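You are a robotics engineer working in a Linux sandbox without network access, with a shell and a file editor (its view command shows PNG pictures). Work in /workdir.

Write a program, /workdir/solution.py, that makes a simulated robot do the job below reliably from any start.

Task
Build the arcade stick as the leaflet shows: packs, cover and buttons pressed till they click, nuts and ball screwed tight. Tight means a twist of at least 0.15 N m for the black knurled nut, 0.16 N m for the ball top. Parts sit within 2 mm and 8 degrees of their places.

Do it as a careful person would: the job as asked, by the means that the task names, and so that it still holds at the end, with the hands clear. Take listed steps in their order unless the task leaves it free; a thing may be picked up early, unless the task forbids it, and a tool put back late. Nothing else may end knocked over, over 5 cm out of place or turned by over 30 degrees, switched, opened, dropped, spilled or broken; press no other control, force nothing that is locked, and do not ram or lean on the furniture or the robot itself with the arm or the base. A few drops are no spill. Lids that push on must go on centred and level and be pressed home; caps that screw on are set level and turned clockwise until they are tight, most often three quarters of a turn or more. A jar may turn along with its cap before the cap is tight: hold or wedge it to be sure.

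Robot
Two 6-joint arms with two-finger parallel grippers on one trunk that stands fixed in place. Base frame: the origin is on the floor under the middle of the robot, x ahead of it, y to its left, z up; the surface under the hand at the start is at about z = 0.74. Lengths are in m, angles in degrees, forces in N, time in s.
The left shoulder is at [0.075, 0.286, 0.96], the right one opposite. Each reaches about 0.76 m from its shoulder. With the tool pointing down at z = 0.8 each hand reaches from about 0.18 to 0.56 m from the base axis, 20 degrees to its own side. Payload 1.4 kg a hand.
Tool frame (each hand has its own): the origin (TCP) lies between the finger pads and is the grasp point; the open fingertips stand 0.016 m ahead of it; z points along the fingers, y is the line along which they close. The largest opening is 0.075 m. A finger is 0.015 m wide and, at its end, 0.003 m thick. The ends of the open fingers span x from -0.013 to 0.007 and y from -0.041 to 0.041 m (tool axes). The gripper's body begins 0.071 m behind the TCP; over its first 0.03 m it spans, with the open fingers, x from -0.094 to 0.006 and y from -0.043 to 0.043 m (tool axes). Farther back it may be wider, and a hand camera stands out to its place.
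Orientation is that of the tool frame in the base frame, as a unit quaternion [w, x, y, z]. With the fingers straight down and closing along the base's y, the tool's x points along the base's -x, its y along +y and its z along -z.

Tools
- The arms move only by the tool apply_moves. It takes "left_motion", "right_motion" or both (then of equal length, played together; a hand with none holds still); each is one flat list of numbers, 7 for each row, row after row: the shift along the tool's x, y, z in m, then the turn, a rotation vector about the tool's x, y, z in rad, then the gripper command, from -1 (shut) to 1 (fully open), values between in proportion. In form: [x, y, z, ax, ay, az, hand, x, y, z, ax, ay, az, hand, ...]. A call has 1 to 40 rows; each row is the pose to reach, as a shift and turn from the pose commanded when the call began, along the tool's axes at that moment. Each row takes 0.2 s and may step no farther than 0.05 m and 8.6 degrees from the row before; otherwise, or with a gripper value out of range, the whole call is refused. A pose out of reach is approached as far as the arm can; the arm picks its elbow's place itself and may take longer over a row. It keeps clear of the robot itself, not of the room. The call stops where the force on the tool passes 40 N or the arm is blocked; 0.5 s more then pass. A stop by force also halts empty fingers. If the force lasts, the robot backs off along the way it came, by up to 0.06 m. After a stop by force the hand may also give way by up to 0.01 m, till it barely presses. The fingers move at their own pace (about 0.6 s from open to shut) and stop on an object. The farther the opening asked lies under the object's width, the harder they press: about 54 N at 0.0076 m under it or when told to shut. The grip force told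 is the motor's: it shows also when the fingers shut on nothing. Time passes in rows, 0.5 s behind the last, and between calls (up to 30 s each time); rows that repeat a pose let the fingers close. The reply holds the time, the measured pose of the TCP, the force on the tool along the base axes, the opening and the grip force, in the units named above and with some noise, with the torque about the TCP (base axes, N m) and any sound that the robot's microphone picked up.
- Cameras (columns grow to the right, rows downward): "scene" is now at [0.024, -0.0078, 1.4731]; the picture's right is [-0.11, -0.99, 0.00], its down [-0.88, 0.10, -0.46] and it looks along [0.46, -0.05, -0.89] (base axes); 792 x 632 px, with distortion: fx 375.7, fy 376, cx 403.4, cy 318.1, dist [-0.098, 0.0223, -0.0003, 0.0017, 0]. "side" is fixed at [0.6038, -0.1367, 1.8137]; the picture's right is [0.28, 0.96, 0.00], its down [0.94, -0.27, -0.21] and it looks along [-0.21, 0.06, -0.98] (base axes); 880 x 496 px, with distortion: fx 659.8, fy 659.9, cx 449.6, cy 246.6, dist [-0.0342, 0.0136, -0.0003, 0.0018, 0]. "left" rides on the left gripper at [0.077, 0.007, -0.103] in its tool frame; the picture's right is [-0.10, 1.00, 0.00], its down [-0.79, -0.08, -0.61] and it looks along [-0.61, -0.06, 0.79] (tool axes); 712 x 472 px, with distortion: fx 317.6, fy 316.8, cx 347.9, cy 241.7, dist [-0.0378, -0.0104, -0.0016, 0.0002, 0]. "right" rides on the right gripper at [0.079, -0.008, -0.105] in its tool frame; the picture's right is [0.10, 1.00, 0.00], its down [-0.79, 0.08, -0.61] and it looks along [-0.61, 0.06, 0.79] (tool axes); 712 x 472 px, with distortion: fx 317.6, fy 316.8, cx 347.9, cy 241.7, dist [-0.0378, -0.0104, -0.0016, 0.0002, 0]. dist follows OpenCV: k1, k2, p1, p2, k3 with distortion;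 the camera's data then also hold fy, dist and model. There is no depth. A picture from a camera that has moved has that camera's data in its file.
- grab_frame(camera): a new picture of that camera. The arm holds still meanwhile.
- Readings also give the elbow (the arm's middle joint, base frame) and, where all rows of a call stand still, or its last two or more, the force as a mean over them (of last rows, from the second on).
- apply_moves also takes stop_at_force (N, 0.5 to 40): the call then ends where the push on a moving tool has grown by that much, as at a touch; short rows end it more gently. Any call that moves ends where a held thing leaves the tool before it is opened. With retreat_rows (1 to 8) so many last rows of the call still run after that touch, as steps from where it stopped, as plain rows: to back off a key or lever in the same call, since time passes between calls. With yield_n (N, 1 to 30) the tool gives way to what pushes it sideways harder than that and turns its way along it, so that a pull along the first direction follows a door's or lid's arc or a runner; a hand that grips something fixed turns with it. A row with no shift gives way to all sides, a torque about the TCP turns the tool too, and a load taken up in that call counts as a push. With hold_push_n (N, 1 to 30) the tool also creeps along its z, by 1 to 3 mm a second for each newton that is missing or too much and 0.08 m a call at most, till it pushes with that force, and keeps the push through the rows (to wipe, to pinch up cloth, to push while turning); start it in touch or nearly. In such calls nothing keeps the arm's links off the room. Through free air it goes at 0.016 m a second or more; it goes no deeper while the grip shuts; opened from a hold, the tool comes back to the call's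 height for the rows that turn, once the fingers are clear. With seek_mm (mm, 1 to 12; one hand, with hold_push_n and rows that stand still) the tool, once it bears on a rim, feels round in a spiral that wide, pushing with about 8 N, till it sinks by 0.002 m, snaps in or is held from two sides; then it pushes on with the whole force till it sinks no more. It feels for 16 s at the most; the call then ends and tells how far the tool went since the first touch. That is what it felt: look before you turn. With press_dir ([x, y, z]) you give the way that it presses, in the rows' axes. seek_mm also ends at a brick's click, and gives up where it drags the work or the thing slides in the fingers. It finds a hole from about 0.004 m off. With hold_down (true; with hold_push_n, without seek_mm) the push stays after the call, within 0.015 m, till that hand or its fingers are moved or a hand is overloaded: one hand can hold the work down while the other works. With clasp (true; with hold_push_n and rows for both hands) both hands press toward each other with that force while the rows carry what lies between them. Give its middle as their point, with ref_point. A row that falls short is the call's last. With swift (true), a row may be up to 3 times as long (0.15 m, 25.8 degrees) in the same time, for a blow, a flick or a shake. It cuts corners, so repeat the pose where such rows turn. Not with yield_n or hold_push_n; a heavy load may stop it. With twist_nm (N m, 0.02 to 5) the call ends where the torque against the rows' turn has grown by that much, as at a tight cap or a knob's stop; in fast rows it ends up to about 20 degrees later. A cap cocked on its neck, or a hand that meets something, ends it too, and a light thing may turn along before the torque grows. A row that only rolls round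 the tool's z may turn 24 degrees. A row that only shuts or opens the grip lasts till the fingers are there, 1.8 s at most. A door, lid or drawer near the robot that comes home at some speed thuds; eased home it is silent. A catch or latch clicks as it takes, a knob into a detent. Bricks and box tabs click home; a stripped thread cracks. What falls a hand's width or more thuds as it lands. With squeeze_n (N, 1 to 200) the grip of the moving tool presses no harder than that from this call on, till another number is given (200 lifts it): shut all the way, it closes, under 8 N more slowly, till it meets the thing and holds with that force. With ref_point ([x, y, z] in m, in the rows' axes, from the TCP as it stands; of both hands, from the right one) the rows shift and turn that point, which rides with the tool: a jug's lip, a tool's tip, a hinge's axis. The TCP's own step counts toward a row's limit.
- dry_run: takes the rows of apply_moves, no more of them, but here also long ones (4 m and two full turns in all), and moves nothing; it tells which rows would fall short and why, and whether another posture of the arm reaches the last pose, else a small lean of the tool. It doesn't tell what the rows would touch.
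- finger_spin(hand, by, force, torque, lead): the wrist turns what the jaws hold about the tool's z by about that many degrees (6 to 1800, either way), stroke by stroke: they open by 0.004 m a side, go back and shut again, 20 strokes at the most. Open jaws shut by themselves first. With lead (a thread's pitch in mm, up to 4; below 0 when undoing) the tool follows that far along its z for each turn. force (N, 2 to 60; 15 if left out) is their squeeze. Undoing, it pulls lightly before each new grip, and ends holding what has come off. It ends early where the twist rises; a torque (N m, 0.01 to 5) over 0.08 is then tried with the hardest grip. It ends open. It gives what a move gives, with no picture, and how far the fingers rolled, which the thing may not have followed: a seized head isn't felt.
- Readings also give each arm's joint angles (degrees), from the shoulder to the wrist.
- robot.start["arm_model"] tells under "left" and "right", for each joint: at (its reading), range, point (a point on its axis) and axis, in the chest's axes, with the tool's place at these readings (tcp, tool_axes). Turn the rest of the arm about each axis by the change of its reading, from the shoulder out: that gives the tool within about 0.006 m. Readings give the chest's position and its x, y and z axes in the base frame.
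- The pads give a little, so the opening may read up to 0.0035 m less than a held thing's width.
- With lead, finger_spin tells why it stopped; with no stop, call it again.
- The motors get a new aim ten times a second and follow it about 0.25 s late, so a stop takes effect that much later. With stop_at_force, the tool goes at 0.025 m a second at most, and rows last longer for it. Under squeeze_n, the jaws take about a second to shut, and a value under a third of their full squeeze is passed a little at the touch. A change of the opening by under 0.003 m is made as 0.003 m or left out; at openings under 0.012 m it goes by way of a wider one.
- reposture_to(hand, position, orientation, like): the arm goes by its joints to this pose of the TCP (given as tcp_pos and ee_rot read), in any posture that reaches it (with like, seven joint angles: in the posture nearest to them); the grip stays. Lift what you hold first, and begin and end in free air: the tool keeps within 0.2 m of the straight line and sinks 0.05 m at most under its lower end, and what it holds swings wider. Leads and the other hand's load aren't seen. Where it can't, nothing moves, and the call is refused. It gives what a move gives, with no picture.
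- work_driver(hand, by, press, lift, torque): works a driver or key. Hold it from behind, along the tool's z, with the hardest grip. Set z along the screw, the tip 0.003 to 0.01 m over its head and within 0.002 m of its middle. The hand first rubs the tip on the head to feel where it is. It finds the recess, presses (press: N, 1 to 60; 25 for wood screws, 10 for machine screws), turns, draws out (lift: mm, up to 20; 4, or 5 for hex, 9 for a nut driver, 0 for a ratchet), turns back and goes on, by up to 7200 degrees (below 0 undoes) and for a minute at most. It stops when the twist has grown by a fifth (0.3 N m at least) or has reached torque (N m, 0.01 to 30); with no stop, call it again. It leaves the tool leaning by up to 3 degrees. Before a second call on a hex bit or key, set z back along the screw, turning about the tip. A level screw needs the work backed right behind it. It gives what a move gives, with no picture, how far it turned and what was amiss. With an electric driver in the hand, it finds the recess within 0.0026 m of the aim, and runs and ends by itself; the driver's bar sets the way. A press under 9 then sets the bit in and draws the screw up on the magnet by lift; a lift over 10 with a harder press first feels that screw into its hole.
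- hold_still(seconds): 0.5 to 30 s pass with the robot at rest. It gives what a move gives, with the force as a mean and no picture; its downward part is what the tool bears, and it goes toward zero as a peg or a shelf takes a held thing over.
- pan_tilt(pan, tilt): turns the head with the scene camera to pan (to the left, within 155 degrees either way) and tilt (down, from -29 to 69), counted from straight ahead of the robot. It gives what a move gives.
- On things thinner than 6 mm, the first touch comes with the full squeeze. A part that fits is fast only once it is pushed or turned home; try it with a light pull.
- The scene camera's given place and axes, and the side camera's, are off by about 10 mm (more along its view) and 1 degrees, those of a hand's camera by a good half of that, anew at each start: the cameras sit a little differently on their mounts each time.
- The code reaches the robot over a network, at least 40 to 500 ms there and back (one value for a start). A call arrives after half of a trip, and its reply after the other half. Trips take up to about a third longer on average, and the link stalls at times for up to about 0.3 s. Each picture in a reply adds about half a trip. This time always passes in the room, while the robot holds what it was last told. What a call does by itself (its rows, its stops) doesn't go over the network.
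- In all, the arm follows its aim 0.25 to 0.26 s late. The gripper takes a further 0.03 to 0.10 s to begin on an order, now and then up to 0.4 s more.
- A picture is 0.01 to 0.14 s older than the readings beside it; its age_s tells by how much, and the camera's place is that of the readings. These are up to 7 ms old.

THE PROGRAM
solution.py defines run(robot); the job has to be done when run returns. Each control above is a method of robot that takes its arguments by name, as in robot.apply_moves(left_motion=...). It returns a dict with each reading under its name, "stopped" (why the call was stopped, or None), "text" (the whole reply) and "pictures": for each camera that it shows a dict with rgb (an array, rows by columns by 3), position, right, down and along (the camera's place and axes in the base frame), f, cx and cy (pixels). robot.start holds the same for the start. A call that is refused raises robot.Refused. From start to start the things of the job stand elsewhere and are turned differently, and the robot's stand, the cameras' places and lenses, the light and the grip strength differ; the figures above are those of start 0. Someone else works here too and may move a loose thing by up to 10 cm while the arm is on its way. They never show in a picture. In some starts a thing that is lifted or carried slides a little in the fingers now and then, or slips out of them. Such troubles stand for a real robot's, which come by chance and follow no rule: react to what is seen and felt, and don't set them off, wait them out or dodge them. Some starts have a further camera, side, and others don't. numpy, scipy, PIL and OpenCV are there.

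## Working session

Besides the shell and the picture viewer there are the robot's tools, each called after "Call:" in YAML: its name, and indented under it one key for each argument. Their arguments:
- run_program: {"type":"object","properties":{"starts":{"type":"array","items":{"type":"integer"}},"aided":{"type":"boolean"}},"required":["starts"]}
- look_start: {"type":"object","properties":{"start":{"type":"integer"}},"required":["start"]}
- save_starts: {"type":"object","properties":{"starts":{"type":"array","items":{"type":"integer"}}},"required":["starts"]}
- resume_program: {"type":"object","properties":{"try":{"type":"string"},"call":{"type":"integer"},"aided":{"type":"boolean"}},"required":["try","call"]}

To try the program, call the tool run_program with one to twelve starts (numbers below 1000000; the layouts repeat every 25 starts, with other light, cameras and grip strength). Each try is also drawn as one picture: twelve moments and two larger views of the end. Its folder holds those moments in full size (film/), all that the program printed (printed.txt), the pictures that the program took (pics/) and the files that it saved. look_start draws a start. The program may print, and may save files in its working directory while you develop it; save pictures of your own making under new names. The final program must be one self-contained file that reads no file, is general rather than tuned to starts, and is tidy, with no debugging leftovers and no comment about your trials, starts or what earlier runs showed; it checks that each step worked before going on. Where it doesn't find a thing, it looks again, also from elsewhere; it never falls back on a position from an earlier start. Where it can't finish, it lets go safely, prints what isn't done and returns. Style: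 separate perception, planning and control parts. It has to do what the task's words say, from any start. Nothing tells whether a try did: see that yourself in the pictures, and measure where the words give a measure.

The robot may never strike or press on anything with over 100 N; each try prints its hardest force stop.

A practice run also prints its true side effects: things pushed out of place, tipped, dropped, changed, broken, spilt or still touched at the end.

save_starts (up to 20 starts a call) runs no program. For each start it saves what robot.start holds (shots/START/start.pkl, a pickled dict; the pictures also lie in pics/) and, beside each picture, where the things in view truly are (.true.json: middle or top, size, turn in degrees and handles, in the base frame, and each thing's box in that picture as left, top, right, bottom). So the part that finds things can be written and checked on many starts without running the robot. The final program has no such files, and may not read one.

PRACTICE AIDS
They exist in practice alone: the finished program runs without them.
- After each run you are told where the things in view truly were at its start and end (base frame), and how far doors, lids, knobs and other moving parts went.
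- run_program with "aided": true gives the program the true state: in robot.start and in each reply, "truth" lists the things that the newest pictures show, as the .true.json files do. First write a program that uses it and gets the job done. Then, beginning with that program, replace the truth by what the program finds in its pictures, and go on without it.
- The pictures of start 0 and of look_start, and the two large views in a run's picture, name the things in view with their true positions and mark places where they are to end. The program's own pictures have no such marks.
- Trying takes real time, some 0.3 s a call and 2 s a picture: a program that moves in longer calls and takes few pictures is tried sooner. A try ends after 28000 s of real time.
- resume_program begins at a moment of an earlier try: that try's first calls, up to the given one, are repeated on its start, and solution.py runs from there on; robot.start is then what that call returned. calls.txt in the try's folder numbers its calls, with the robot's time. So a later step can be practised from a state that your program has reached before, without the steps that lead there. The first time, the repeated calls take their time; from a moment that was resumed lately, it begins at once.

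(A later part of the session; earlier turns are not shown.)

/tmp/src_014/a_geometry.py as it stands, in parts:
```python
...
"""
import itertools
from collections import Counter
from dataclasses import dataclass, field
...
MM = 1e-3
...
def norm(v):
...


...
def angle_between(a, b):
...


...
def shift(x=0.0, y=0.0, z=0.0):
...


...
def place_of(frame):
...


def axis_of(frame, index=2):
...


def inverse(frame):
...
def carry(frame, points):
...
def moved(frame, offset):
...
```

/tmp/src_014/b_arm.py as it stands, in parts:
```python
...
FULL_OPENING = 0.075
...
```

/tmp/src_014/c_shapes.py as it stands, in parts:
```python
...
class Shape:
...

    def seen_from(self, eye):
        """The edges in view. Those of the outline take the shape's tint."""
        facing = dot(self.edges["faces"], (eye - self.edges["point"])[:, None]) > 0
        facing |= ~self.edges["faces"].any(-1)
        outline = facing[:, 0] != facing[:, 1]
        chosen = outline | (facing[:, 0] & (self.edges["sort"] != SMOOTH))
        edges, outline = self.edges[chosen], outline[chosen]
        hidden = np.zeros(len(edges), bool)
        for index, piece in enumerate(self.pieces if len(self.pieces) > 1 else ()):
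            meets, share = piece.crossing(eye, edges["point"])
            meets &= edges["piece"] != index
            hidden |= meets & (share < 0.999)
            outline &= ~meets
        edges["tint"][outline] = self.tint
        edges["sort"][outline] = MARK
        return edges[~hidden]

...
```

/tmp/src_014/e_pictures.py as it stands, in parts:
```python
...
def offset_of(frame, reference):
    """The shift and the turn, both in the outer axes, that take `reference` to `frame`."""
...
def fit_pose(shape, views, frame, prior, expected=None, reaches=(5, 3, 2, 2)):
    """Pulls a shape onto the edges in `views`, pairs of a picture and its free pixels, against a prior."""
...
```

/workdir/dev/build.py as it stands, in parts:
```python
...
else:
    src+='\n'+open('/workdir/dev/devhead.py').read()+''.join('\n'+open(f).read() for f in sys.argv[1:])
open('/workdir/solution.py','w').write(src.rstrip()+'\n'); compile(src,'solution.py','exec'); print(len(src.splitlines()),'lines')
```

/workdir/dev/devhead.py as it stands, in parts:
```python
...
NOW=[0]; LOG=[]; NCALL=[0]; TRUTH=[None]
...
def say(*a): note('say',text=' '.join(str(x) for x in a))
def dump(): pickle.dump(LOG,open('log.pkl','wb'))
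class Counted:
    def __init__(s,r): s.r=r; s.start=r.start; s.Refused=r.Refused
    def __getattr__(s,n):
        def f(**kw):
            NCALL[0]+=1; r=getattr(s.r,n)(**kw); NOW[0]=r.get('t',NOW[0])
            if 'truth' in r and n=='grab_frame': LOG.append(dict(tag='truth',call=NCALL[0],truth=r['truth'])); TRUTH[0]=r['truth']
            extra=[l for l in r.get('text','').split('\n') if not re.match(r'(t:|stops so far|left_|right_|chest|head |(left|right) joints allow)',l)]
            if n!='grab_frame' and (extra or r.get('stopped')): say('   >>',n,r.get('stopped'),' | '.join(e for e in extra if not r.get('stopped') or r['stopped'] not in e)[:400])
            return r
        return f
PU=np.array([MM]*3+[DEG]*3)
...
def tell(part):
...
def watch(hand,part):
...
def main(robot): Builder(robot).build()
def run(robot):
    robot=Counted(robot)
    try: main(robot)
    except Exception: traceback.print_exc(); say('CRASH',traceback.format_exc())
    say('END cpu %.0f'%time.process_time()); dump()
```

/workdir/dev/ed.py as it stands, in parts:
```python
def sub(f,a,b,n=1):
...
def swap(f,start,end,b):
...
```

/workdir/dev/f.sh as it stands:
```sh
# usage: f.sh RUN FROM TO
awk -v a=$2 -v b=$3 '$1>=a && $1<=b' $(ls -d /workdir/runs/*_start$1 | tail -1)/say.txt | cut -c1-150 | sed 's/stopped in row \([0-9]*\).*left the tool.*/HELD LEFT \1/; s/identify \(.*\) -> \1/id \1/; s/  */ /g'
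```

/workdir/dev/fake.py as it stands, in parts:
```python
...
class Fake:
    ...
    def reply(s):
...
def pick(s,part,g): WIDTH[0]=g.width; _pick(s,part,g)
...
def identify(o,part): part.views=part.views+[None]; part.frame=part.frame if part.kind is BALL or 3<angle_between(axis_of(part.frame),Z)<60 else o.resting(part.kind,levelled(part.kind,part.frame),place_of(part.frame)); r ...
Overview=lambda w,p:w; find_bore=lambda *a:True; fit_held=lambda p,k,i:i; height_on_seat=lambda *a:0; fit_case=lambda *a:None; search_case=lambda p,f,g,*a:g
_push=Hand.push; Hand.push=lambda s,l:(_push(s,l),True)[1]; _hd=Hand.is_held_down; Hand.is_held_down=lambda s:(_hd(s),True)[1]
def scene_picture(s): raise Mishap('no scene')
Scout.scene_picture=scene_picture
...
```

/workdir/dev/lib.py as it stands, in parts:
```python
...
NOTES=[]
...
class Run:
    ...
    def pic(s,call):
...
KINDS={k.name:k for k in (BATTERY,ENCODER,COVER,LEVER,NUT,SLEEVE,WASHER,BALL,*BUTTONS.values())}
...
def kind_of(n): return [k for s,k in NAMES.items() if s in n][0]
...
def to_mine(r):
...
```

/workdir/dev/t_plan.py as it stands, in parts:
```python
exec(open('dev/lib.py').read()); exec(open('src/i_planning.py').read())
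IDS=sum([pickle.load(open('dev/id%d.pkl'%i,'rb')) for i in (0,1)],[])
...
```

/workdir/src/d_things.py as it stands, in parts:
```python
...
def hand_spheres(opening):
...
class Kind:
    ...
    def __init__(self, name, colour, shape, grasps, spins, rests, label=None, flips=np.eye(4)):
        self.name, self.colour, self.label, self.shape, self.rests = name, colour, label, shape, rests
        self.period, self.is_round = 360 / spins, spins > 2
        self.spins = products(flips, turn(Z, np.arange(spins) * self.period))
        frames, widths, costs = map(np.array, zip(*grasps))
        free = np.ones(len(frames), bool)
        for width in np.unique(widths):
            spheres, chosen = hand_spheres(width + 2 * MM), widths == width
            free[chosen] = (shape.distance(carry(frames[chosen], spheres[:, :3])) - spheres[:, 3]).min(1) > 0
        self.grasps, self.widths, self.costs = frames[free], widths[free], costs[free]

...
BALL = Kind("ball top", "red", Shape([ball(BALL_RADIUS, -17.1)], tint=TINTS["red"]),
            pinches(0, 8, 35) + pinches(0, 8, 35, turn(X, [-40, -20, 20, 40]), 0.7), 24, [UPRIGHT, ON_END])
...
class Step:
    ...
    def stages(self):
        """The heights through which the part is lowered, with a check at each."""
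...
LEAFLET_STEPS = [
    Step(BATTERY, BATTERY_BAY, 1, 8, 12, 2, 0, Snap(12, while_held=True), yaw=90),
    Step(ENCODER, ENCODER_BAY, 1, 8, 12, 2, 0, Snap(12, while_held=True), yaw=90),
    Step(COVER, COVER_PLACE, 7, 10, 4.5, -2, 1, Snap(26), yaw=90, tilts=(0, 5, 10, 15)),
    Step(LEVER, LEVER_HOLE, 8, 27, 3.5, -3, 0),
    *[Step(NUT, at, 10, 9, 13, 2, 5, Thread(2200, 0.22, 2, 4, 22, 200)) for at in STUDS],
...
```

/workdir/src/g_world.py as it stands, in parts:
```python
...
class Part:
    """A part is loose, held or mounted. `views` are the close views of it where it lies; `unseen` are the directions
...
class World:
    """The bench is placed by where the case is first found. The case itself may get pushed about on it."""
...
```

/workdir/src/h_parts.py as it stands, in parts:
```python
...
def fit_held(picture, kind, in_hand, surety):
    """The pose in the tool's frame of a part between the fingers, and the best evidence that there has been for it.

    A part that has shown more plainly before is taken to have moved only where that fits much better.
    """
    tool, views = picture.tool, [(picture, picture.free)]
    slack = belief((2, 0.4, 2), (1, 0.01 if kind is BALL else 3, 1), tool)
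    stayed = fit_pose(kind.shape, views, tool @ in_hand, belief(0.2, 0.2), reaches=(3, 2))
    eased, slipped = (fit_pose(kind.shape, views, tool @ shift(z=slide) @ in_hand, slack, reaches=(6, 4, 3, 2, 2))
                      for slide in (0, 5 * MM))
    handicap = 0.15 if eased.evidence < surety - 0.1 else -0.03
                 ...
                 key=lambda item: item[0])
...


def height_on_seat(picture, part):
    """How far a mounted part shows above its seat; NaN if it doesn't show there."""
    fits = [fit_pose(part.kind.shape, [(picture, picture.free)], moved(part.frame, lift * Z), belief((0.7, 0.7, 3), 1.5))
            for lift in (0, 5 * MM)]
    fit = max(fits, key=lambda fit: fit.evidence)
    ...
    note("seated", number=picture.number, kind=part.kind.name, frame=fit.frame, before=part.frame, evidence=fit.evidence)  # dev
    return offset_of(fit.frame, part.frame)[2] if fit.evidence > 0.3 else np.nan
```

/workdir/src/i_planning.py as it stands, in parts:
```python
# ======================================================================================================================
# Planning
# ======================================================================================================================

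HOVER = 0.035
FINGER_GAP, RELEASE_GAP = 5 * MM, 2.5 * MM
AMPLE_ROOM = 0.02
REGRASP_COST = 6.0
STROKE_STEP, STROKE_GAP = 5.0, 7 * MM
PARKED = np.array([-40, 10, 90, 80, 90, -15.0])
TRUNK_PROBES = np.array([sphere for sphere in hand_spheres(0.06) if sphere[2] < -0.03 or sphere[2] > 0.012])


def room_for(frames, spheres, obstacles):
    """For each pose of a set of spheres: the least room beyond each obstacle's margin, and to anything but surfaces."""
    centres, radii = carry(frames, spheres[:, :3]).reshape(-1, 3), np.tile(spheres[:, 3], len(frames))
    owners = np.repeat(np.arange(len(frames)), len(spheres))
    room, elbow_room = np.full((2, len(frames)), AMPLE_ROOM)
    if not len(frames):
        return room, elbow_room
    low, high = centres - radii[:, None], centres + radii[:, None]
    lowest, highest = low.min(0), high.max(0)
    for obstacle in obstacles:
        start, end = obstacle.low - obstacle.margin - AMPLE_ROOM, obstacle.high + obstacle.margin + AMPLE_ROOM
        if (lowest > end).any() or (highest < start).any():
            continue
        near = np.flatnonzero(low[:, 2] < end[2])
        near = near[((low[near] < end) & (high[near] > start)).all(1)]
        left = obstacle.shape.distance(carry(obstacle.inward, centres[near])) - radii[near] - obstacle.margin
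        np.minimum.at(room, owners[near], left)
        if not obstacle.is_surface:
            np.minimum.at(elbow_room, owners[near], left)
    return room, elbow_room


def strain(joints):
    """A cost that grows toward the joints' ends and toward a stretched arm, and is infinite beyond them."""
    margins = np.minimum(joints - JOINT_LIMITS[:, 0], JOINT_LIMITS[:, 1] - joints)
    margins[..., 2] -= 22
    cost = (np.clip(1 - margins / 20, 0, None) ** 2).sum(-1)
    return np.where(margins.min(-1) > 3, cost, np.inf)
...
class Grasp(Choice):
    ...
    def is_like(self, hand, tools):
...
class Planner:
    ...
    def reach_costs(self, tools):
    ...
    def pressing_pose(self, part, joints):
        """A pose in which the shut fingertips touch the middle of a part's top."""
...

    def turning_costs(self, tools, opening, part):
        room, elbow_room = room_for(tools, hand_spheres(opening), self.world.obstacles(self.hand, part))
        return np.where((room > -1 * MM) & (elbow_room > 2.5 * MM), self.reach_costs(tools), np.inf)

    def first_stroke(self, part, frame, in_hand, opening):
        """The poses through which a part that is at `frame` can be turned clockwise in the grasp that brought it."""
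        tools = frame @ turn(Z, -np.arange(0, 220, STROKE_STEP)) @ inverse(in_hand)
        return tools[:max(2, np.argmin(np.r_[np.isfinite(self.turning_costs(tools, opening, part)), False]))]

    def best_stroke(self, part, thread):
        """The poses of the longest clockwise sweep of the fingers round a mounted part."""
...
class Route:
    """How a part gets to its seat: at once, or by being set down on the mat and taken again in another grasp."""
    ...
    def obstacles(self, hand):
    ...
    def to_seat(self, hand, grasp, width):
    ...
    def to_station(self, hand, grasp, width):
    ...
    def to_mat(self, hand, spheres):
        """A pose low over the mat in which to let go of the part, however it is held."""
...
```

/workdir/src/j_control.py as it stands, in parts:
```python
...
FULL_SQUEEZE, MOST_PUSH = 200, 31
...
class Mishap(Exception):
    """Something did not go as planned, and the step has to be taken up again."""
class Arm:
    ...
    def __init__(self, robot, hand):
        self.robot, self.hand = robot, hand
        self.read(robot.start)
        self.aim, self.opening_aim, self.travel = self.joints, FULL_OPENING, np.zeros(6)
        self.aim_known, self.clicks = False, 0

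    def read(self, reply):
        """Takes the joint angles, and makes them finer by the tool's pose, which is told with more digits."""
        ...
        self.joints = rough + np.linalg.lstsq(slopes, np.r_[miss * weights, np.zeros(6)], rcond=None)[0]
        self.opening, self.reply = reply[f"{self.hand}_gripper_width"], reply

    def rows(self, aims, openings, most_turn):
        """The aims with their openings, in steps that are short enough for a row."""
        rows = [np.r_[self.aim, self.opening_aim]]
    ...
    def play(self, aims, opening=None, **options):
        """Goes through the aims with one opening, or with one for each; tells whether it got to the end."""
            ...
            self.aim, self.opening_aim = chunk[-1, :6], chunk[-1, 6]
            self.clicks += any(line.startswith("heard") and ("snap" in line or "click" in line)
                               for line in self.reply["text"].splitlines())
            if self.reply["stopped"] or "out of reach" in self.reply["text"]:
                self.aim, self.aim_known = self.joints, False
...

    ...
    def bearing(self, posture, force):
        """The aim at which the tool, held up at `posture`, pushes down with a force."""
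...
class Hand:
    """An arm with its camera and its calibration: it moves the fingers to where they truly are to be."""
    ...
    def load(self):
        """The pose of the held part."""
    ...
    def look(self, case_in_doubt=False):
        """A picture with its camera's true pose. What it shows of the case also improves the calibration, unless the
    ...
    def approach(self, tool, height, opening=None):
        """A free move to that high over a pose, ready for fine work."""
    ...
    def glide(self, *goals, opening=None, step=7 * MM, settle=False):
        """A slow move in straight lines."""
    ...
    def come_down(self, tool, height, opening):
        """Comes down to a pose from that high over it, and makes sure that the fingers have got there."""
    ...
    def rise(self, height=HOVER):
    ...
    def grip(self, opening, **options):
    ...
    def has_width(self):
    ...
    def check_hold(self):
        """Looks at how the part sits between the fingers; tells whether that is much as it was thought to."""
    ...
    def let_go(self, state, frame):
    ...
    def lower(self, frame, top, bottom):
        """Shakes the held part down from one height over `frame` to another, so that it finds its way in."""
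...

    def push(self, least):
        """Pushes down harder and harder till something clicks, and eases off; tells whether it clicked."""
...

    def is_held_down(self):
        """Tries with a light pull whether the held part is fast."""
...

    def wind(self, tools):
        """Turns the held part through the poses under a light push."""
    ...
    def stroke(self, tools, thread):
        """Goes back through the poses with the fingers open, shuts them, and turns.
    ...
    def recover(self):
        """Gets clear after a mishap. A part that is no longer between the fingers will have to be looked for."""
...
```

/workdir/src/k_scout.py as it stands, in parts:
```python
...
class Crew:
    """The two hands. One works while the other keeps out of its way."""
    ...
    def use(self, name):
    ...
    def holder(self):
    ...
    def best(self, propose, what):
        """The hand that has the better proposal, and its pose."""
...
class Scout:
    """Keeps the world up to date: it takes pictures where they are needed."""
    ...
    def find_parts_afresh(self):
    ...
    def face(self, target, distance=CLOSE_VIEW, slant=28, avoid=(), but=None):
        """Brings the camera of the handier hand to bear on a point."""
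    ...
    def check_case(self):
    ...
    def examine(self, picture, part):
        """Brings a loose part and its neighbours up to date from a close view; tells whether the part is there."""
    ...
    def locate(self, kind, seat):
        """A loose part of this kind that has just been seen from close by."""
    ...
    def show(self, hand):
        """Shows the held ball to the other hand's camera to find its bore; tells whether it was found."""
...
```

View /workdir/v/a.png

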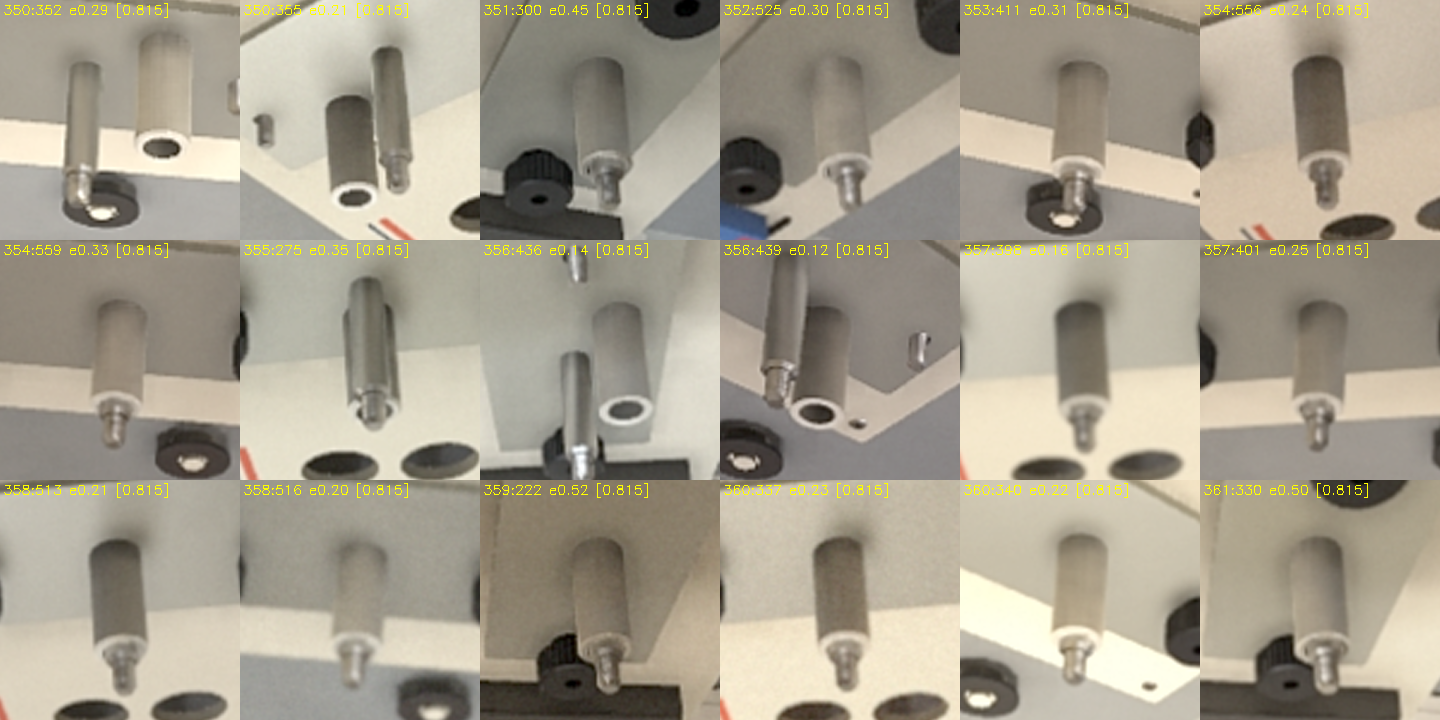

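```bash
cd /workdir; python3 - <<'E'
exec(open('dev/ed.py').read())
sub('a_geometry.py','import itertools\n','import copy\nimport itertools\n')
sub('c_shapes.py','''    def seen_from(self, eye):''','''    def untinted(self):
        shape = copy.copy(self)
        shape.tint = np.zeros(3)
        return shape

    def seen_from(self, eye):''')
sub('d_things.py','''        self.period, self.is_round''','''        self.shape_over_case = shape.untinted() if colour == "white" else shape
        self.period, self.is_round''')
sub('h_parts.py','''    tool, views = picture.tool, [(picture, picture.free)]
''','''    tool, shape, views = picture.tool, kind.shape_over_case, [(picture, picture.free)]
''')
sub('h_parts.py','stayed = fit_pose(kind.shape, views','stayed = fit_pose(shape, views')
sub('h_parts.py','(fit_pose(kind.shape, views, tool @ shift(z=slide) @ in_hand, slack, reaches=(6, 4, 3, 2, 2))\n                      for slide in (0, 5 * MM))','(fit_pose(shape, views, tool @ shift(z=slide) @ in_hand, slack, reaches=(6, 4, 3, 2, 2))\n                      for slide in (0, 5 * MM))')
sub('h_parts.py','fits = [fit_pose(part.kind.shape, [(picture','fits = [fit_pose(part.kind.shape_over_case, [(picture')
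E
cat > dev/t_seat.py <<'E'
exec(open('/workdir/dev/lib.py').read())
out={}
for d in sorted(glob.glob('/workdir/runs/'+sys.argv[1]+'*')):
    r=Run(d); M=to_mine(r)
    for l in [l for l in r.L if l['tag']=='seated']:
        k=KINDS[l['kind']]; p=r.pic(l['number']); NOTES.clear(); h=height_on_seat(p,Part(k,l['before'])); n=NOTES[-1]
        T=[carry(M,np.array(t['centre']))-place_of(l['before']) for t in r.truths.get(l['number'],[]) if kind_of(t['name']) is k]; T=min(T,key=norm)/MM if T else np.full(3,99)
        out.setdefault(k.name,[]).append('%s:%d e%.2f h%.1f (%.0f,%.0f)'%(d[-3:],l['number'],n['evidence'],offset_of(n['frame'],l['before'])[2]/MM,norm(T[:2]),T[2]))
for k,v in out.items(): print(k,' | '.join(v))
E
python3 dev/t_seat.py 014; bash dev/p2.sh dev/t_held2.py 014; cat > /tmp/h.py <<'E'
import pickle,numpy as np
np.set_printoptions(precision=2,suppress=True,linewidth=200)
R=sum([pickle.load(open('/tmp/held%d.pkl'%i,'rb')) for i in (0,1)],[])
for k in ('button','sleeve'):
    A=np.array([r[4:11] for r in R if r[2]==k]); print(k,len(A),'tilt/pos before,old,new: median',np.median(A,0),'q90',np.quantile(A,.9,axis=0),np.quantile(A[:,6],[0,.02,.1]))
    print('    ',[(r[0],r[1],r[3],*[round(float(x)) for x in r[4:10]]) for r in R if r[2]==k and (r[8]>5 or r[9]>4.5)][:12])
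E
python3 /tmp/h.py
```

```text
lever unit 350:144 e0.95 h0.6 (1,0) | 351:106 e0.98 h0.9 (1,0) | 352:344 e0.82 h0.9 (1,0) | 353:271 e0.72 h1.1 (1,0) | 354:148 e0.89 h1.3 (1,0) | 355:105 e0.76 h0.9 (0,0) | 356:107 e0.80 h0.7 (1,0) | 357:116 e0.75 h1.3 (1,0) | 358:213 e0.70 h0.6 (1,0) | 359:104 e0.82 h0.8 (1,0) | 360:135 e0.71 h0.8 (0,0) | 361:106 e0.80 h0.8 (1,0)
knurled nut 350:329 e0.06 h2.1 (75,-49) | 350:332 e0.05 h0.4 (75,-49) | 351:235 e1.15 h-0.1 (2,0) | 352:417 e1.05 h-0.4 (0,0) | 352:505 e1.15 h-0.3 (0,0) | 353:321 e0.20 h2.2 (35,-3) | 353:323 e0.15 h5.9 (35,-3) | 353:370 e1.16 h-0.3 (0,0) | 354:197 e0.03 h0.4 (40,1) | 354:200 e0.13 h0.2 (40,1) | 355:234 e0.24 h0.0 (3,0) | 355:237 e0.19 h4.7 (3,0) | 357:196 e1.06 h-0.2 (1,0) | 357:285 e0.98 h-0.3 (1,0) | 358:280 e1.02 h-0.2 (1,0) | 358:323 e1.06 h-0.3 (1,0) | 360:320 e1.02 h-0.2 (0,0)
shaft sleeve 350:352 e0.34 h-2.5 (15,-0) | 350:355 e0.31 h3.0 (15,-0) | 351:300 e0.83 h-0.2 (2,-0) | 352:525 e0.61 h-0.3 (0,-0) | 353:411 e0.73 h1.0 (1,-0) | 354:556 e0.88 h-0.2 (1,-0) | 354:559 e0.72 h0.4 (1,-0) | 355:275 e0.33 h2.6 (3,-0) | 356:436 e0.27 h4.6 (7,-0) | 356:439 e0.26 h2.0 (7,-0) | 357:398 e0.82 h0.9 (0,-0) | 357:401 e0.74 h-0.1 (0,-0) | 358:513 e0.86 h0.3 (1,-0) | 358:516 e0.63 h0.0 (1,-0) | 359:222 e0.89 h-0.2 (1,-0) | 360:337 e0.88 h0.1 (0,-0) | 360:340 e0.80 h-1.5 (0,-0) | 361:330 e0.85 h-0.2 (3,-0)
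ball top 350:629 e0.04 h0.0 (192,-84) | 350:632 e0.04 h0.0 (192,-84) | 353:481 e0.61 h0.1 (1,1) | 354:644 e0.06 h6.2 (26,2) | 354:647 e0.04 h0.0 (26,2) | 358:671 e0.66 h0.5 (1,1)
dust washer 351:317 e0.96 h0.2 (2,0) | 352:545 e0.96 h0.6 (1,0) | 353:429 e0.79 h0.2 (0,0) | 354:577 e0.87 h0.2 (1,0) | 357:431 e0.81 h0.7 (1,0) | 358:537 e0.84 h0.4 (1,0) | 359:251 e0.96 h0.6 (1,0) | 360:366 e0.95 h0.2 (1,0) | 361:361 e0.96 h1.2 (2,0)
orange button 356:932 e0.11 h5.6 (10,14) | 356:935 e0.16 h7.1 (10,14)
bay cover 360:114 e0.80 h0.5 (2,2)
button 379 tilt/pos before,old,new: median [0.59 1.71 0.72 1.87 0.72 1.83 0.96] q90 [2.96 3.07 4.39 3.19 3.11 3.08 1.31] [0.12 0.47 0.66]
     [('352', 1181, 1, 13, 4, 2, 3, 13, 4), ('351', 439, 1, 6, 2, 6, 2, 6, 2), ('351', 441, 2, 6, 2, 3, 3, 6, 2), ('357', 649, 1, 89, 3, 70, 4, 89, 4), ('357', 959, 1, 6, 3, 5, 3, 5, 3), ('357', 1471, 2, 1, 5, 1, 5, 1, 5), ('357', 1476, 3, 3, 4, 3, 5, 3, 5), ('361', 621, 1, 6, 2, 4, 3, 6, 3), ('361', 813, 1, 88, 4, 66, 3, 87, 4), ('361', 829, 1, 6, 4, 1, 2, 5, 2)]
sleeve 43 tilt/pos before,old,new: median [0.46 1.25 0.78 1.54 0.5  1.3  0.96] q90 [0.96 2.42 9.   4.79 1.08 2.44 1.11] [0.49 0.69 0.78]
     []
```

```bash
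cd /workdir; bash dev/f.sh 360 92 116; for s in 350 351 354 355 356 357 359 361; do echo -n "$s: "; awk '/===== 2/{p=1} /===== 3/{p=0} p' runs/014_start$s/say.txt | grep -E "push|snap|press" | cut -d' ' -f3- | sed 's/  */ /g' | tr '\n' ';' | cut -c1-330; echo; done; python3 - <<'E'
exec(open('/workdir/dev/lib.py').read())
r=Run('014_start360'); last=None
for c,T in r.truths.items():
    for t in T:
        if 'cover' in t['name'] and c>88 and (t['centre'],t['tilt'])!=last: print(c,t['centre'],t['tilt'],t['yaw']); last=(t['centre'],t['tilt'])
        if c in(114,) and any(k in t['name'] for k in('battery','encoder')): print(c,t['name'],t['centre'],t['tilt'],t['yaw'])
E
```

```text
92 158s lowered to -2.0 [-0.01 -1.06 -0.22 -0.28 -0.06 -0.32] [-0.9, 0.2, 2.3]
94 161s press left lean 0
97 168s push 26 [-3.43 2.7 -5.89 0.8 0.75 -0.04] [-0.4, -0.9, 23.2]
98 169s push 31 [ -4.96 3.89 -10.77 1.09 1.37 -0. ] [-0.2, -0.5, 27.7]
100 172s press left lean 0
103 178s push 26 [-2.43 3.58 -5.7 0.73 0.65 0.02] [1.7, -0.9, 24.5]
104 179s push 31 [ -5.06 4.18 -10.98 1.28 1.43 -0.05] [1.2, -0.7, 28.1]
106 182s press left lean 0
109 188s push 26 [-4.42 1.89 -6.01 0.81 0.82 -0.22] [-1.0, -0.3, 23.8]
110 189s push 31 [ -5.66 3.19 -11.08 1.18 1.51 -0.11] [1.2, 0.0, 27.6]
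114 193s seated bay cover evidence 0.80 support 0.65 113 [ 0.79 -1.1 0.51 -0.41 -0.13 -1.61]
114 193s SEATED bay cover
114 193s truth [([0.463, 0.034, 0.807], -90.0, 2)]
114 193s done bay cover fast False
114 193s ===== 3 lever unit cpu 18
116 196s id lever unit views 1 score 0.96 tilt 3 slant 22 [-4.98 -2.63 1.11] [465.44 233.78 783.51]
350: press right lean 8; >> apply_moves None heard: snap;push 26 [-2.56 -1.03 -6.49 -0.53 0.56 0.11] [-0.2, -0.3, 24.9];

351: press left lean 0; >> apply_moves None heard: snap;push 26 [-1.84 -1.15 -5.56 -0.27 0.57 -0.05] [-0.6, 1.2, 24.9];

354: press right lean 30; >> apply_moves stopped in row 6 (right hand): the arm was blocked (hand on something outside); the commanded pose is now the measured one heard: snap;push 26 [-0.11 1.78 -0.49 0.32 -0.27 0.2 ] [-0.4, 0.6, 2.2];

355: press left lean 0; >> apply_moves None heard: snap;push 26 [-2.73 -1.19 -4.85 -0.17 0.54 -0.16] [-0.1, 0.9, 24.9];

356: press left lean 0; >> apply_moves None heard: snap;push 26 [-1.55 -0.68 -3.6 -0.07 0.39 0. ] [-0.1, 1.5, 26.2];

357: press left lean 30; >> apply_moves stopped in row 6 (left hand): the arm was blocked (hand on something outside); the commanded pose is now the measured one heard: snap;push 26 [ 0.79 0.78 0.2 -0.33 -0.68 -0.03] [-7.3, 2.9, 0.3];

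359: press left lean 0; >> apply_moves None heard: snap;push 26 [-1.83 -0.4 -3.52 0.05 0.46 -0.09] [-1.6, 2.2, 25.6];

361: press left lean 0; >> apply_moves None heard: snap;push 26 [-1.48 -0.86 -5.53 -0.16 0.43 -0.07] [-1.2, 1.1, 23.8];

90 [0.467, 0.035, 0.844] 2 -90.0
114 battery pack [0.463, 0.063, 0.799] 0 -90.0
114 encoder module [0.463, 0.008, 0.799] 0 -90.0
114 [0.463, 0.034, 0.807] 2 -90.0
281 [0.463, 0.033, 0.807] 2 -90.0
400 [0.463, 0.032, 0.807] 2 -90.0
729 [0.463, 0.032, 0.805] 0 -90.0
```

```bash
cd /workdir; python3 - <<'E'
exec(open('dev/ed.py').read())
swap('i_planning.py','    def turning_costs(','    def first_stroke(','''    def turning_costs(self, tools, opening, part):
        """The fingertips may pass things closely; the rest of the hand swings wider and is given more room."""
        spheres = hand_spheres(opening)
        spheres[:, 3] += np.interp(spheres[:, 2], (-8 * MM, 10 * MM), (3 * MM, -1 * MM))
        room = room_for(tools, spheres, self.world.obstacles(self.hand, part))[0]
        return np.where(room > 0, self.reach_costs(tools), np.inf)

''')
sub('h_parts.py','if fit.evidence > 0.3 else np.nan','if fit.evidence > 0.45 else np.nan')
sub('h_parts.py','''    eased, slipped = (fit_pose(shape, views, tool @ shift(z=slide) @ in_hand, slack, reaches=(6, 4, 3, 2, 2))
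                      for slide in (0, 5 * MM))
    handicap = 0.15 if eased.evidence < surety - 0.1 else -0.03
    _, fit = max([(stayed.evidence, stayed), (eased.evidence - handicap, eased), (slipped.evidence - 0.15, slipped)],
                 key=lambda item: item[0])
''','''    eased, *slid = (fit_pose(shape, views, tool @ shift(*slide) @ in_hand, slack, reaches=(6, 4, 3, 2, 2))
                    for slide in np.array([(0, 0, 0), (0, 0, 5), (4, 0, 0), (-4, 0, 0)]) * MM)
    slipped = max(slid, key=lambda fit: fit.evidence)
    handicap = 0.15 if eased.evidence < surety - 0.1 else -0.03
    _, fit = max([(stayed.evidence, stayed), (eased.evidence - handicap, eased), (slipped.evidence - 0.15, slipped)],
                 key=lambda item: item[0])
''')
sub('j_control.py','''        self.opening, self.reply = reply[f"{self.hand}_gripper_width"], reply
''','''        self.opening, self.reply = reply[f"{self.hand}_gripper_width"], reply
        self.clicks += any(line.startswith("heard") and ("snap" in line or "click" in line)
                           for line in reply.get("text", "").splitlines())
''')
sub('j_control.py','''            self.clicks += any(line.startswith("heard") and ("snap" in line or "click" in line)
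                               for line in self.reply["text"].splitlines())
''','')
sub('j_control.py','''        self.robot, self.hand = robot, hand
        self.read(robot.start)
        self.aim, self.opening_aim, self.travel = self.joints, FULL_OPENING, np.zeros(6)
        self.aim_known, self.clicks = False, 0
''','''        self.robot, self.hand, self.clicks = robot, hand, 0
        self.read(robot.start)
        self.aim, self.aim_known, self.opening_aim, self.travel = self.joints, False, FULL_OPENING, np.zeros(6)
''')
swap('j_control.py','    def push(self, least):','    def is_held_down(','''    def push(self, least, clicks):
        """Pushes down harder and harder till the arm has heard more than so many clicks, and eases off."""
        arm, touch = self.arm, self.arm.joints
        start = self.tool  # dev
        for force in [*np.arange(least, MOST_PUSH - 2, 5), MOST_PUSH]:
            if arm.clicks > clicks or not arm.play(np.linspace(arm.aim, arm.bearing(touch, force), 4)[1:]):
                break
            say("push", force, offset_of(self.tool, start) / PU, arm.reply[self.name + "_wrist_force"])  # dev
        arm.play(np.linspace(arm.aim, (touch + arm.joints) / 2, 5)[1:])

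''')
open('src/l_job.py','w').write('''

# ======================================================================================================================
# The job: building
# ======================================================================================================================

ATTEMPTS = 10
NUDGES = np.array([(1, 0, 0), (-1, 0, 0), (0, 1, 0), (0, -1, 0)]) * 0.8 * MM
SEATED_WITHIN = 2.5 * MM
LEAST_SURETY = 0.25


class Builder:
    def __init__(self, robot):
        self.robot, self.world = robot, World()
        self.crew = Crew(robot, self.world)
        self.scout = Scout(robot, self.world, self.crew)
        self.mounted, self.tries, self.nudges = {}, Counter(), itertools.cycle(NUDGES)

    def route(self, part, step):
        return Route(self.world, self.crew.planners, part, step)

    # Getting a part into the hand -------------------------------------------------------------------------------------

    def take(self, part, route):
        """Hovers over the part and looks at it afresh till the grasp stands; gives the hand that took it, and the grasp."""
        kind, grasp = part.kind, route.grasp()
        for _ in range(4):
            if grasp is None:
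                break
            hand = self.crew.use(grasp.hand)
            say("take", kind.name, grasp.hand, "cost %.1f" % grasp.cost, "lean %.0f" % angle_between(axis_of(grasp.tool), -Z), "width", grasp.width, "skew", grasp.skew)  # dev
            hand.approach(grasp.tool, HOVER, grasp.opening)
            if not self.scout.examine(hand.look(), part) or part.kind is not kind:
                raise Mishap(f"the {kind.name} is no longer where it was")
            planned, grasp = grasp, route.grasp(favoured=grasp)
            if grasp is not None and planned.is_like(grasp.hand, grasp.tool):
                hand.pick(part, grasp)
                return hand, grasp
        part.setbacks += 1
        raise Mishap(f"no hand can take the {kind.name}")

    def set_down(self, hand, route):
        choice = route.to_station(hand.name, inverse(hand.in_hand), hand.width)
        if not np.isfinite(choice.cost):
            choice = route.to_mat(hand.name, hand.spheres(hand.width + 2 * RELEASE_GAP))
        if not np.isfinite(choice.cost):
            raise Mishap(f"there is no room to set the {hand.part.kind.name} down")
        say("set down", place_of(choice.tool) / MM, "cost %.1f" % choice.cost, "lean %.0f" % angle_between(axis_of(choice.tool), -Z), "tilt %.0f" % angle_between(axis_of(choice.tool @ hand.in_hand), Z))  # dev
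        hand.approach(choice.tool, 0.025)
        hand.glide(moved(choice.tool, -3 * MM * Z), step=4 * MM)
        hand.let_go("loose", hand.load)
        hand.rise()

    def empty_hands(self):
        hand = self.crew.holder()
        if hand is not None:
            self.crew.use(hand.name)
            self.set_down(hand, self.route(hand.part, next(step for step in LEAFLET_STEPS if step.kind is hand.part.kind)))

    def fetch(self, step):
        """Gets a part for the step into a hand that can put it on its seat, if need be by way of the mat."""
        for _ in range(5):
            part = self.scout.locate(step.kind, self.world.case @ step.seat)
            route = self.route(part, step)
            hand, grasp = self.take(part, route)
            hand.check_hold()
            if not grasp.skew and (self.scout.show(hand) if step.kind is BALL else hand.surety > LEAST_SURETY):
                held = hand.name, inverse(hand.in_hand), hand.width
                cost = route.to_seat(*held).cost
                if cost < REGRASP_COST or cost < route.to_station(*held).cost:
                    return hand, route
            self.set_down(hand, route)
        raise Mishap(f"the {step.kind.name} could not be turned the right way")

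    # Putting it on its seat -------------------------------------------------------------------------------------------

    def hover(self, hand, route, step):
        """Brings the part over its seat and sees how it sits in the fingers; gives the pose that it is to come down to."""
        for _ in range(3):
            choice = route.to_seat(hand.name, inverse(hand.in_hand), hand.width)
            if not np.isfinite(choice.cost):
                break
            frame = moved(choice.tool @ hand.in_hand, -step.let_go * Z)
            say("hover", "cost %.1f" % choice.cost, "lean %.0f" % angle_between(axis_of(choice.tool), -Z))  # dev
            hand.approach(choice.tool, step.entry - step.let_go + 0.016)
            if hand.check_hold():
                return frame
        raise Mishap(f"the {step.kind.name} has slid in the fingers")

    def insert(self, hand, step, frame):
        """Lowers the held part into its seat; tells whether it went in."""
        fastening, heights, clicks = step.fastening, step.stages(), hand.arm.clicks
        for top, bottom in zip(heights, heights[1:]):
            hand.lower(frame, top, bottom)
            height = offset_of(hand.load, frame)[2]
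            say("lowered", "to %.1f" % (bottom / MM), offset_of(hand.load, frame) / PU, hand.arm.reply[hand.name + "_wrist_force"])  # dev
            if height > bottom + 3.5 * MM:
                break
        if height > step.caught or not hand.has_width():
            return False
        if isinstance(fastening, Thread):
            hand.wind(hand.planner.first_stroke(hand.part, moved(frame, step.let_go * Z), hand.in_hand, hand.width + 2 * RELEASE_GAP))
            return hand.is_held_down()
        if isinstance(fastening, Snap) and fastening.while_held:
            hand.push(fastening.force, clicks)
            return hand.arm.clicks > clicks
        return True

    def mount(self, step):
        hand, route = self.fetch(step)
        part, clicks = hand.part, hand.arm.clicks
        for nudge in (np.zeros(3), np.zeros(3), next(self.nudges)):
            frame = self.hover(hand, route, step)
            if self.insert(hand, step, moved(frame, nudge)):
                self.mounted[step], part.turned = part, 0.0
                hand.let_go("mounted", self.world.case @ step.seat)
                part.is_fast = isinstance(step.fastening, Snap) and hand.arm.clicks > clicks
                hand.rise(HOVER + step.entry / 2)
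                return
            hand.rise(step.entry + 0.016 - offset_of(hand.load, frame)[2])
        raise Mishap(f"the {step.kind.name} did not go in")

    def unmount(self, step):
        part = self.mounted.pop(step)
        part.state, part.is_fast = "loose", False

    # Making it fast ---------------------------------------------------------------------------------------------------

    def press(self, part, step):
        """Presses on the part with the shut fingertips till it clicks."""
        hand, tool = self.crew.best(lambda hand: hand.planner.pressing_pose(part, hand.arm.joints), f"press the {part.kind.name}")
        clicks = hand.arm.clicks
        say("press", hand.name, "lean %.0f" % angle_between(axis_of(tool), -Z))  # dev
        hand.approach(tool, step.let_go + 12 * MM, 0)
        hand.glide(moved(tool, (step.let_go + 7 * MM) * Z), settle=True)
        hand.glide(moved(tool, (step.let_go - 9 * MM) * Z), step=4 * MM)
        hand.push(step.fastening.force, clicks)
        part.is_fast = hand.arm.clicks > clicks
        hand.rise()

    def screw(self, part, thread):
        """Turns the part down its thread, stroke by stroke, till it has withstood the twist again and again."""
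        hand, tools = self.crew.best(lambda hand: hand.planner.best_stroke(part, thread), f"turn the {part.kind.name}")
        opening, stops = thread.width * MM + 2 * STROKE_GAP, 0
        say("screw", hand.name, "sweep", STROKE_STEP * (len(tools) - 1), "lean %.0f" % angle_between(axis_of(tools[0]), -Z))  # dev
        hand.approach(tools[0], 0.045, opening)
        hand.look()
        hand.come_down(tools[0], 0.025, opening)
        while not part.is_fast and part.turned < 2 * thread.length:
            angle, withstood = hand.stroke(tools, thread)
            part.turned, stops = part.turned + angle, stops + 1 if withstood else 0
            part.is_fast = stops >= (2 if part.turned > 0.8 * thread.length else 5)
            watch(hand, part)  # dev
        hand.grip(opening)
        hand.rise(0.045)
        self.scout.check_case()

    def is_seated(self, part, within=SEATED_WITHIN):
        """Looks whether the part lies on its seat, and from elsewhere if that is not plain."""
        eyes = []
        for _ in range(3):
            picture = self.scout.face(place_of(part.frame), slant=45, avoid=eyes, but=part).look()
            eyes.append(picture.eye)
            if height_on_seat(picture, part) < within:
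                return True
        return False

    # The steps --------------------------------------------------------------------------------------------------------

    def take_stock(self, step):
        """Finds out how things stand after a mishap."""
        self.empty_hands()
        self.scout.check_case()
        if step in self.mounted and not self.is_seated(self.mounted[step], step.caught):
            self.unmount(step)
        if self.tries[step] % 3 == 0:
            self.scout.find_parts_afresh()

    def carry_out(self, step):
        """Does one step of the leaflet, or what is left of it after a mishap."""
        self.tries[step] += 1
        if self.tries[step] > 1:
            self.take_stock(step)
        if step not in self.mounted:
            self.mount(step)
        part = self.mounted[step]
        if isinstance(step.fastening, Thread):
            self.screw(part, step.fastening)
        for _ in range(2):
            if isinstance(step.fastening, Snap) and not part.is_fast:
                self.press(part, step)
        if not (part.is_fast if isinstance(step.fastening, Snap) else self.is_seated(part)):
            self.unmount(step)
            raise Mishap(f"the {part.kind.name} is not home on its seat")
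        if step.fastening and not part.is_fast:
            print(f"not sure: the {part.kind.name} is down on its seat, but the fingers slip before it feels tight")

    def persist(self, action, *arguments):
        """Takes an action up again after each mishap; tells whether it got done."""
        for _ in range(ATTEMPTS):
            try:
                action(*arguments)
                return True
            except (Mishap, self.robot.Refused) as mishap:
                print(f"mishap: {mishap}")
                say("MISHAP", mishap)  # dev
                self.crew.recover()
        return False

    def build(self):
        steps = list(LEAFLET_STEPS)
        if self.persist(self.scout.survey):
            while steps and self.persist(self.carry_out, steps[0]):
                steps.pop(0)
        self.persist(self.empty_hands)
        self.persist(self.crew.park)
        print("not done: " + ", ".join(step.kind.name for step in steps) if steps else "The arcade stick is built.")


def run(robot):
    Builder(robot).build()
''')
E
cat > dev/logonly.py <<'E'
_seated=Builder.is_seated
def is_seated(s,part,*a):
    ok=_seated(s,part,*a); say('SEATED' if ok else 'NOT SEATED',part.kind.name); tell(part); return ok
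Builder.is_seated=is_seated
ATTEMPTS=5
CAP=1900
E
python3 - <<'E'
s=open('/workdir/dev/devhead.py').read()
s=s.replace("            NCALL[0]+=1;","            if NOW[0]>CAP: raise Capped()\n            NCALL[0]+=1;").replace("class Counted:","CAP=1e9\nclass Capped(BaseException): pass\nclass Counted:")
s=s.replace("    try: main(robot)\n","    try: main(robot)\n    except Capped: say('CAPPED'); print('capped')\n")
open('/workdir/dev/devhead.py','w').write(s)
s=open('/workdir/dev/fake.py').read()
s=s.replace("fit_held=lambda p,k,i:i","fit_held=lambda p,k,i,s:(i,1)").replace("Hand.push=lambda s,l:(_push(s,l),True)[1]","Hand.push=lambda s,l,c:(_push(s,l,c),setattr(s.arm,'clicks',s.arm.clicks+1))")
s=s.replace("def scene_picture(s)","_st=Hand.stroke; Hand.stroke=lambda s,t,th:(_st(s,t,th)[0]*4,True)\ndef scene_picture(s)")
open('/workdir/dev/fake.py','w').write(s)
E
python3 dev/build.py dev/logonly.py; time python3 dev/fake.py 1 8
```

```text
2522 lines
337 579s END cpu 9
The arcade stick is built.
real	0m8.839s
user	0m8.811s
sys	0m0.407s
```

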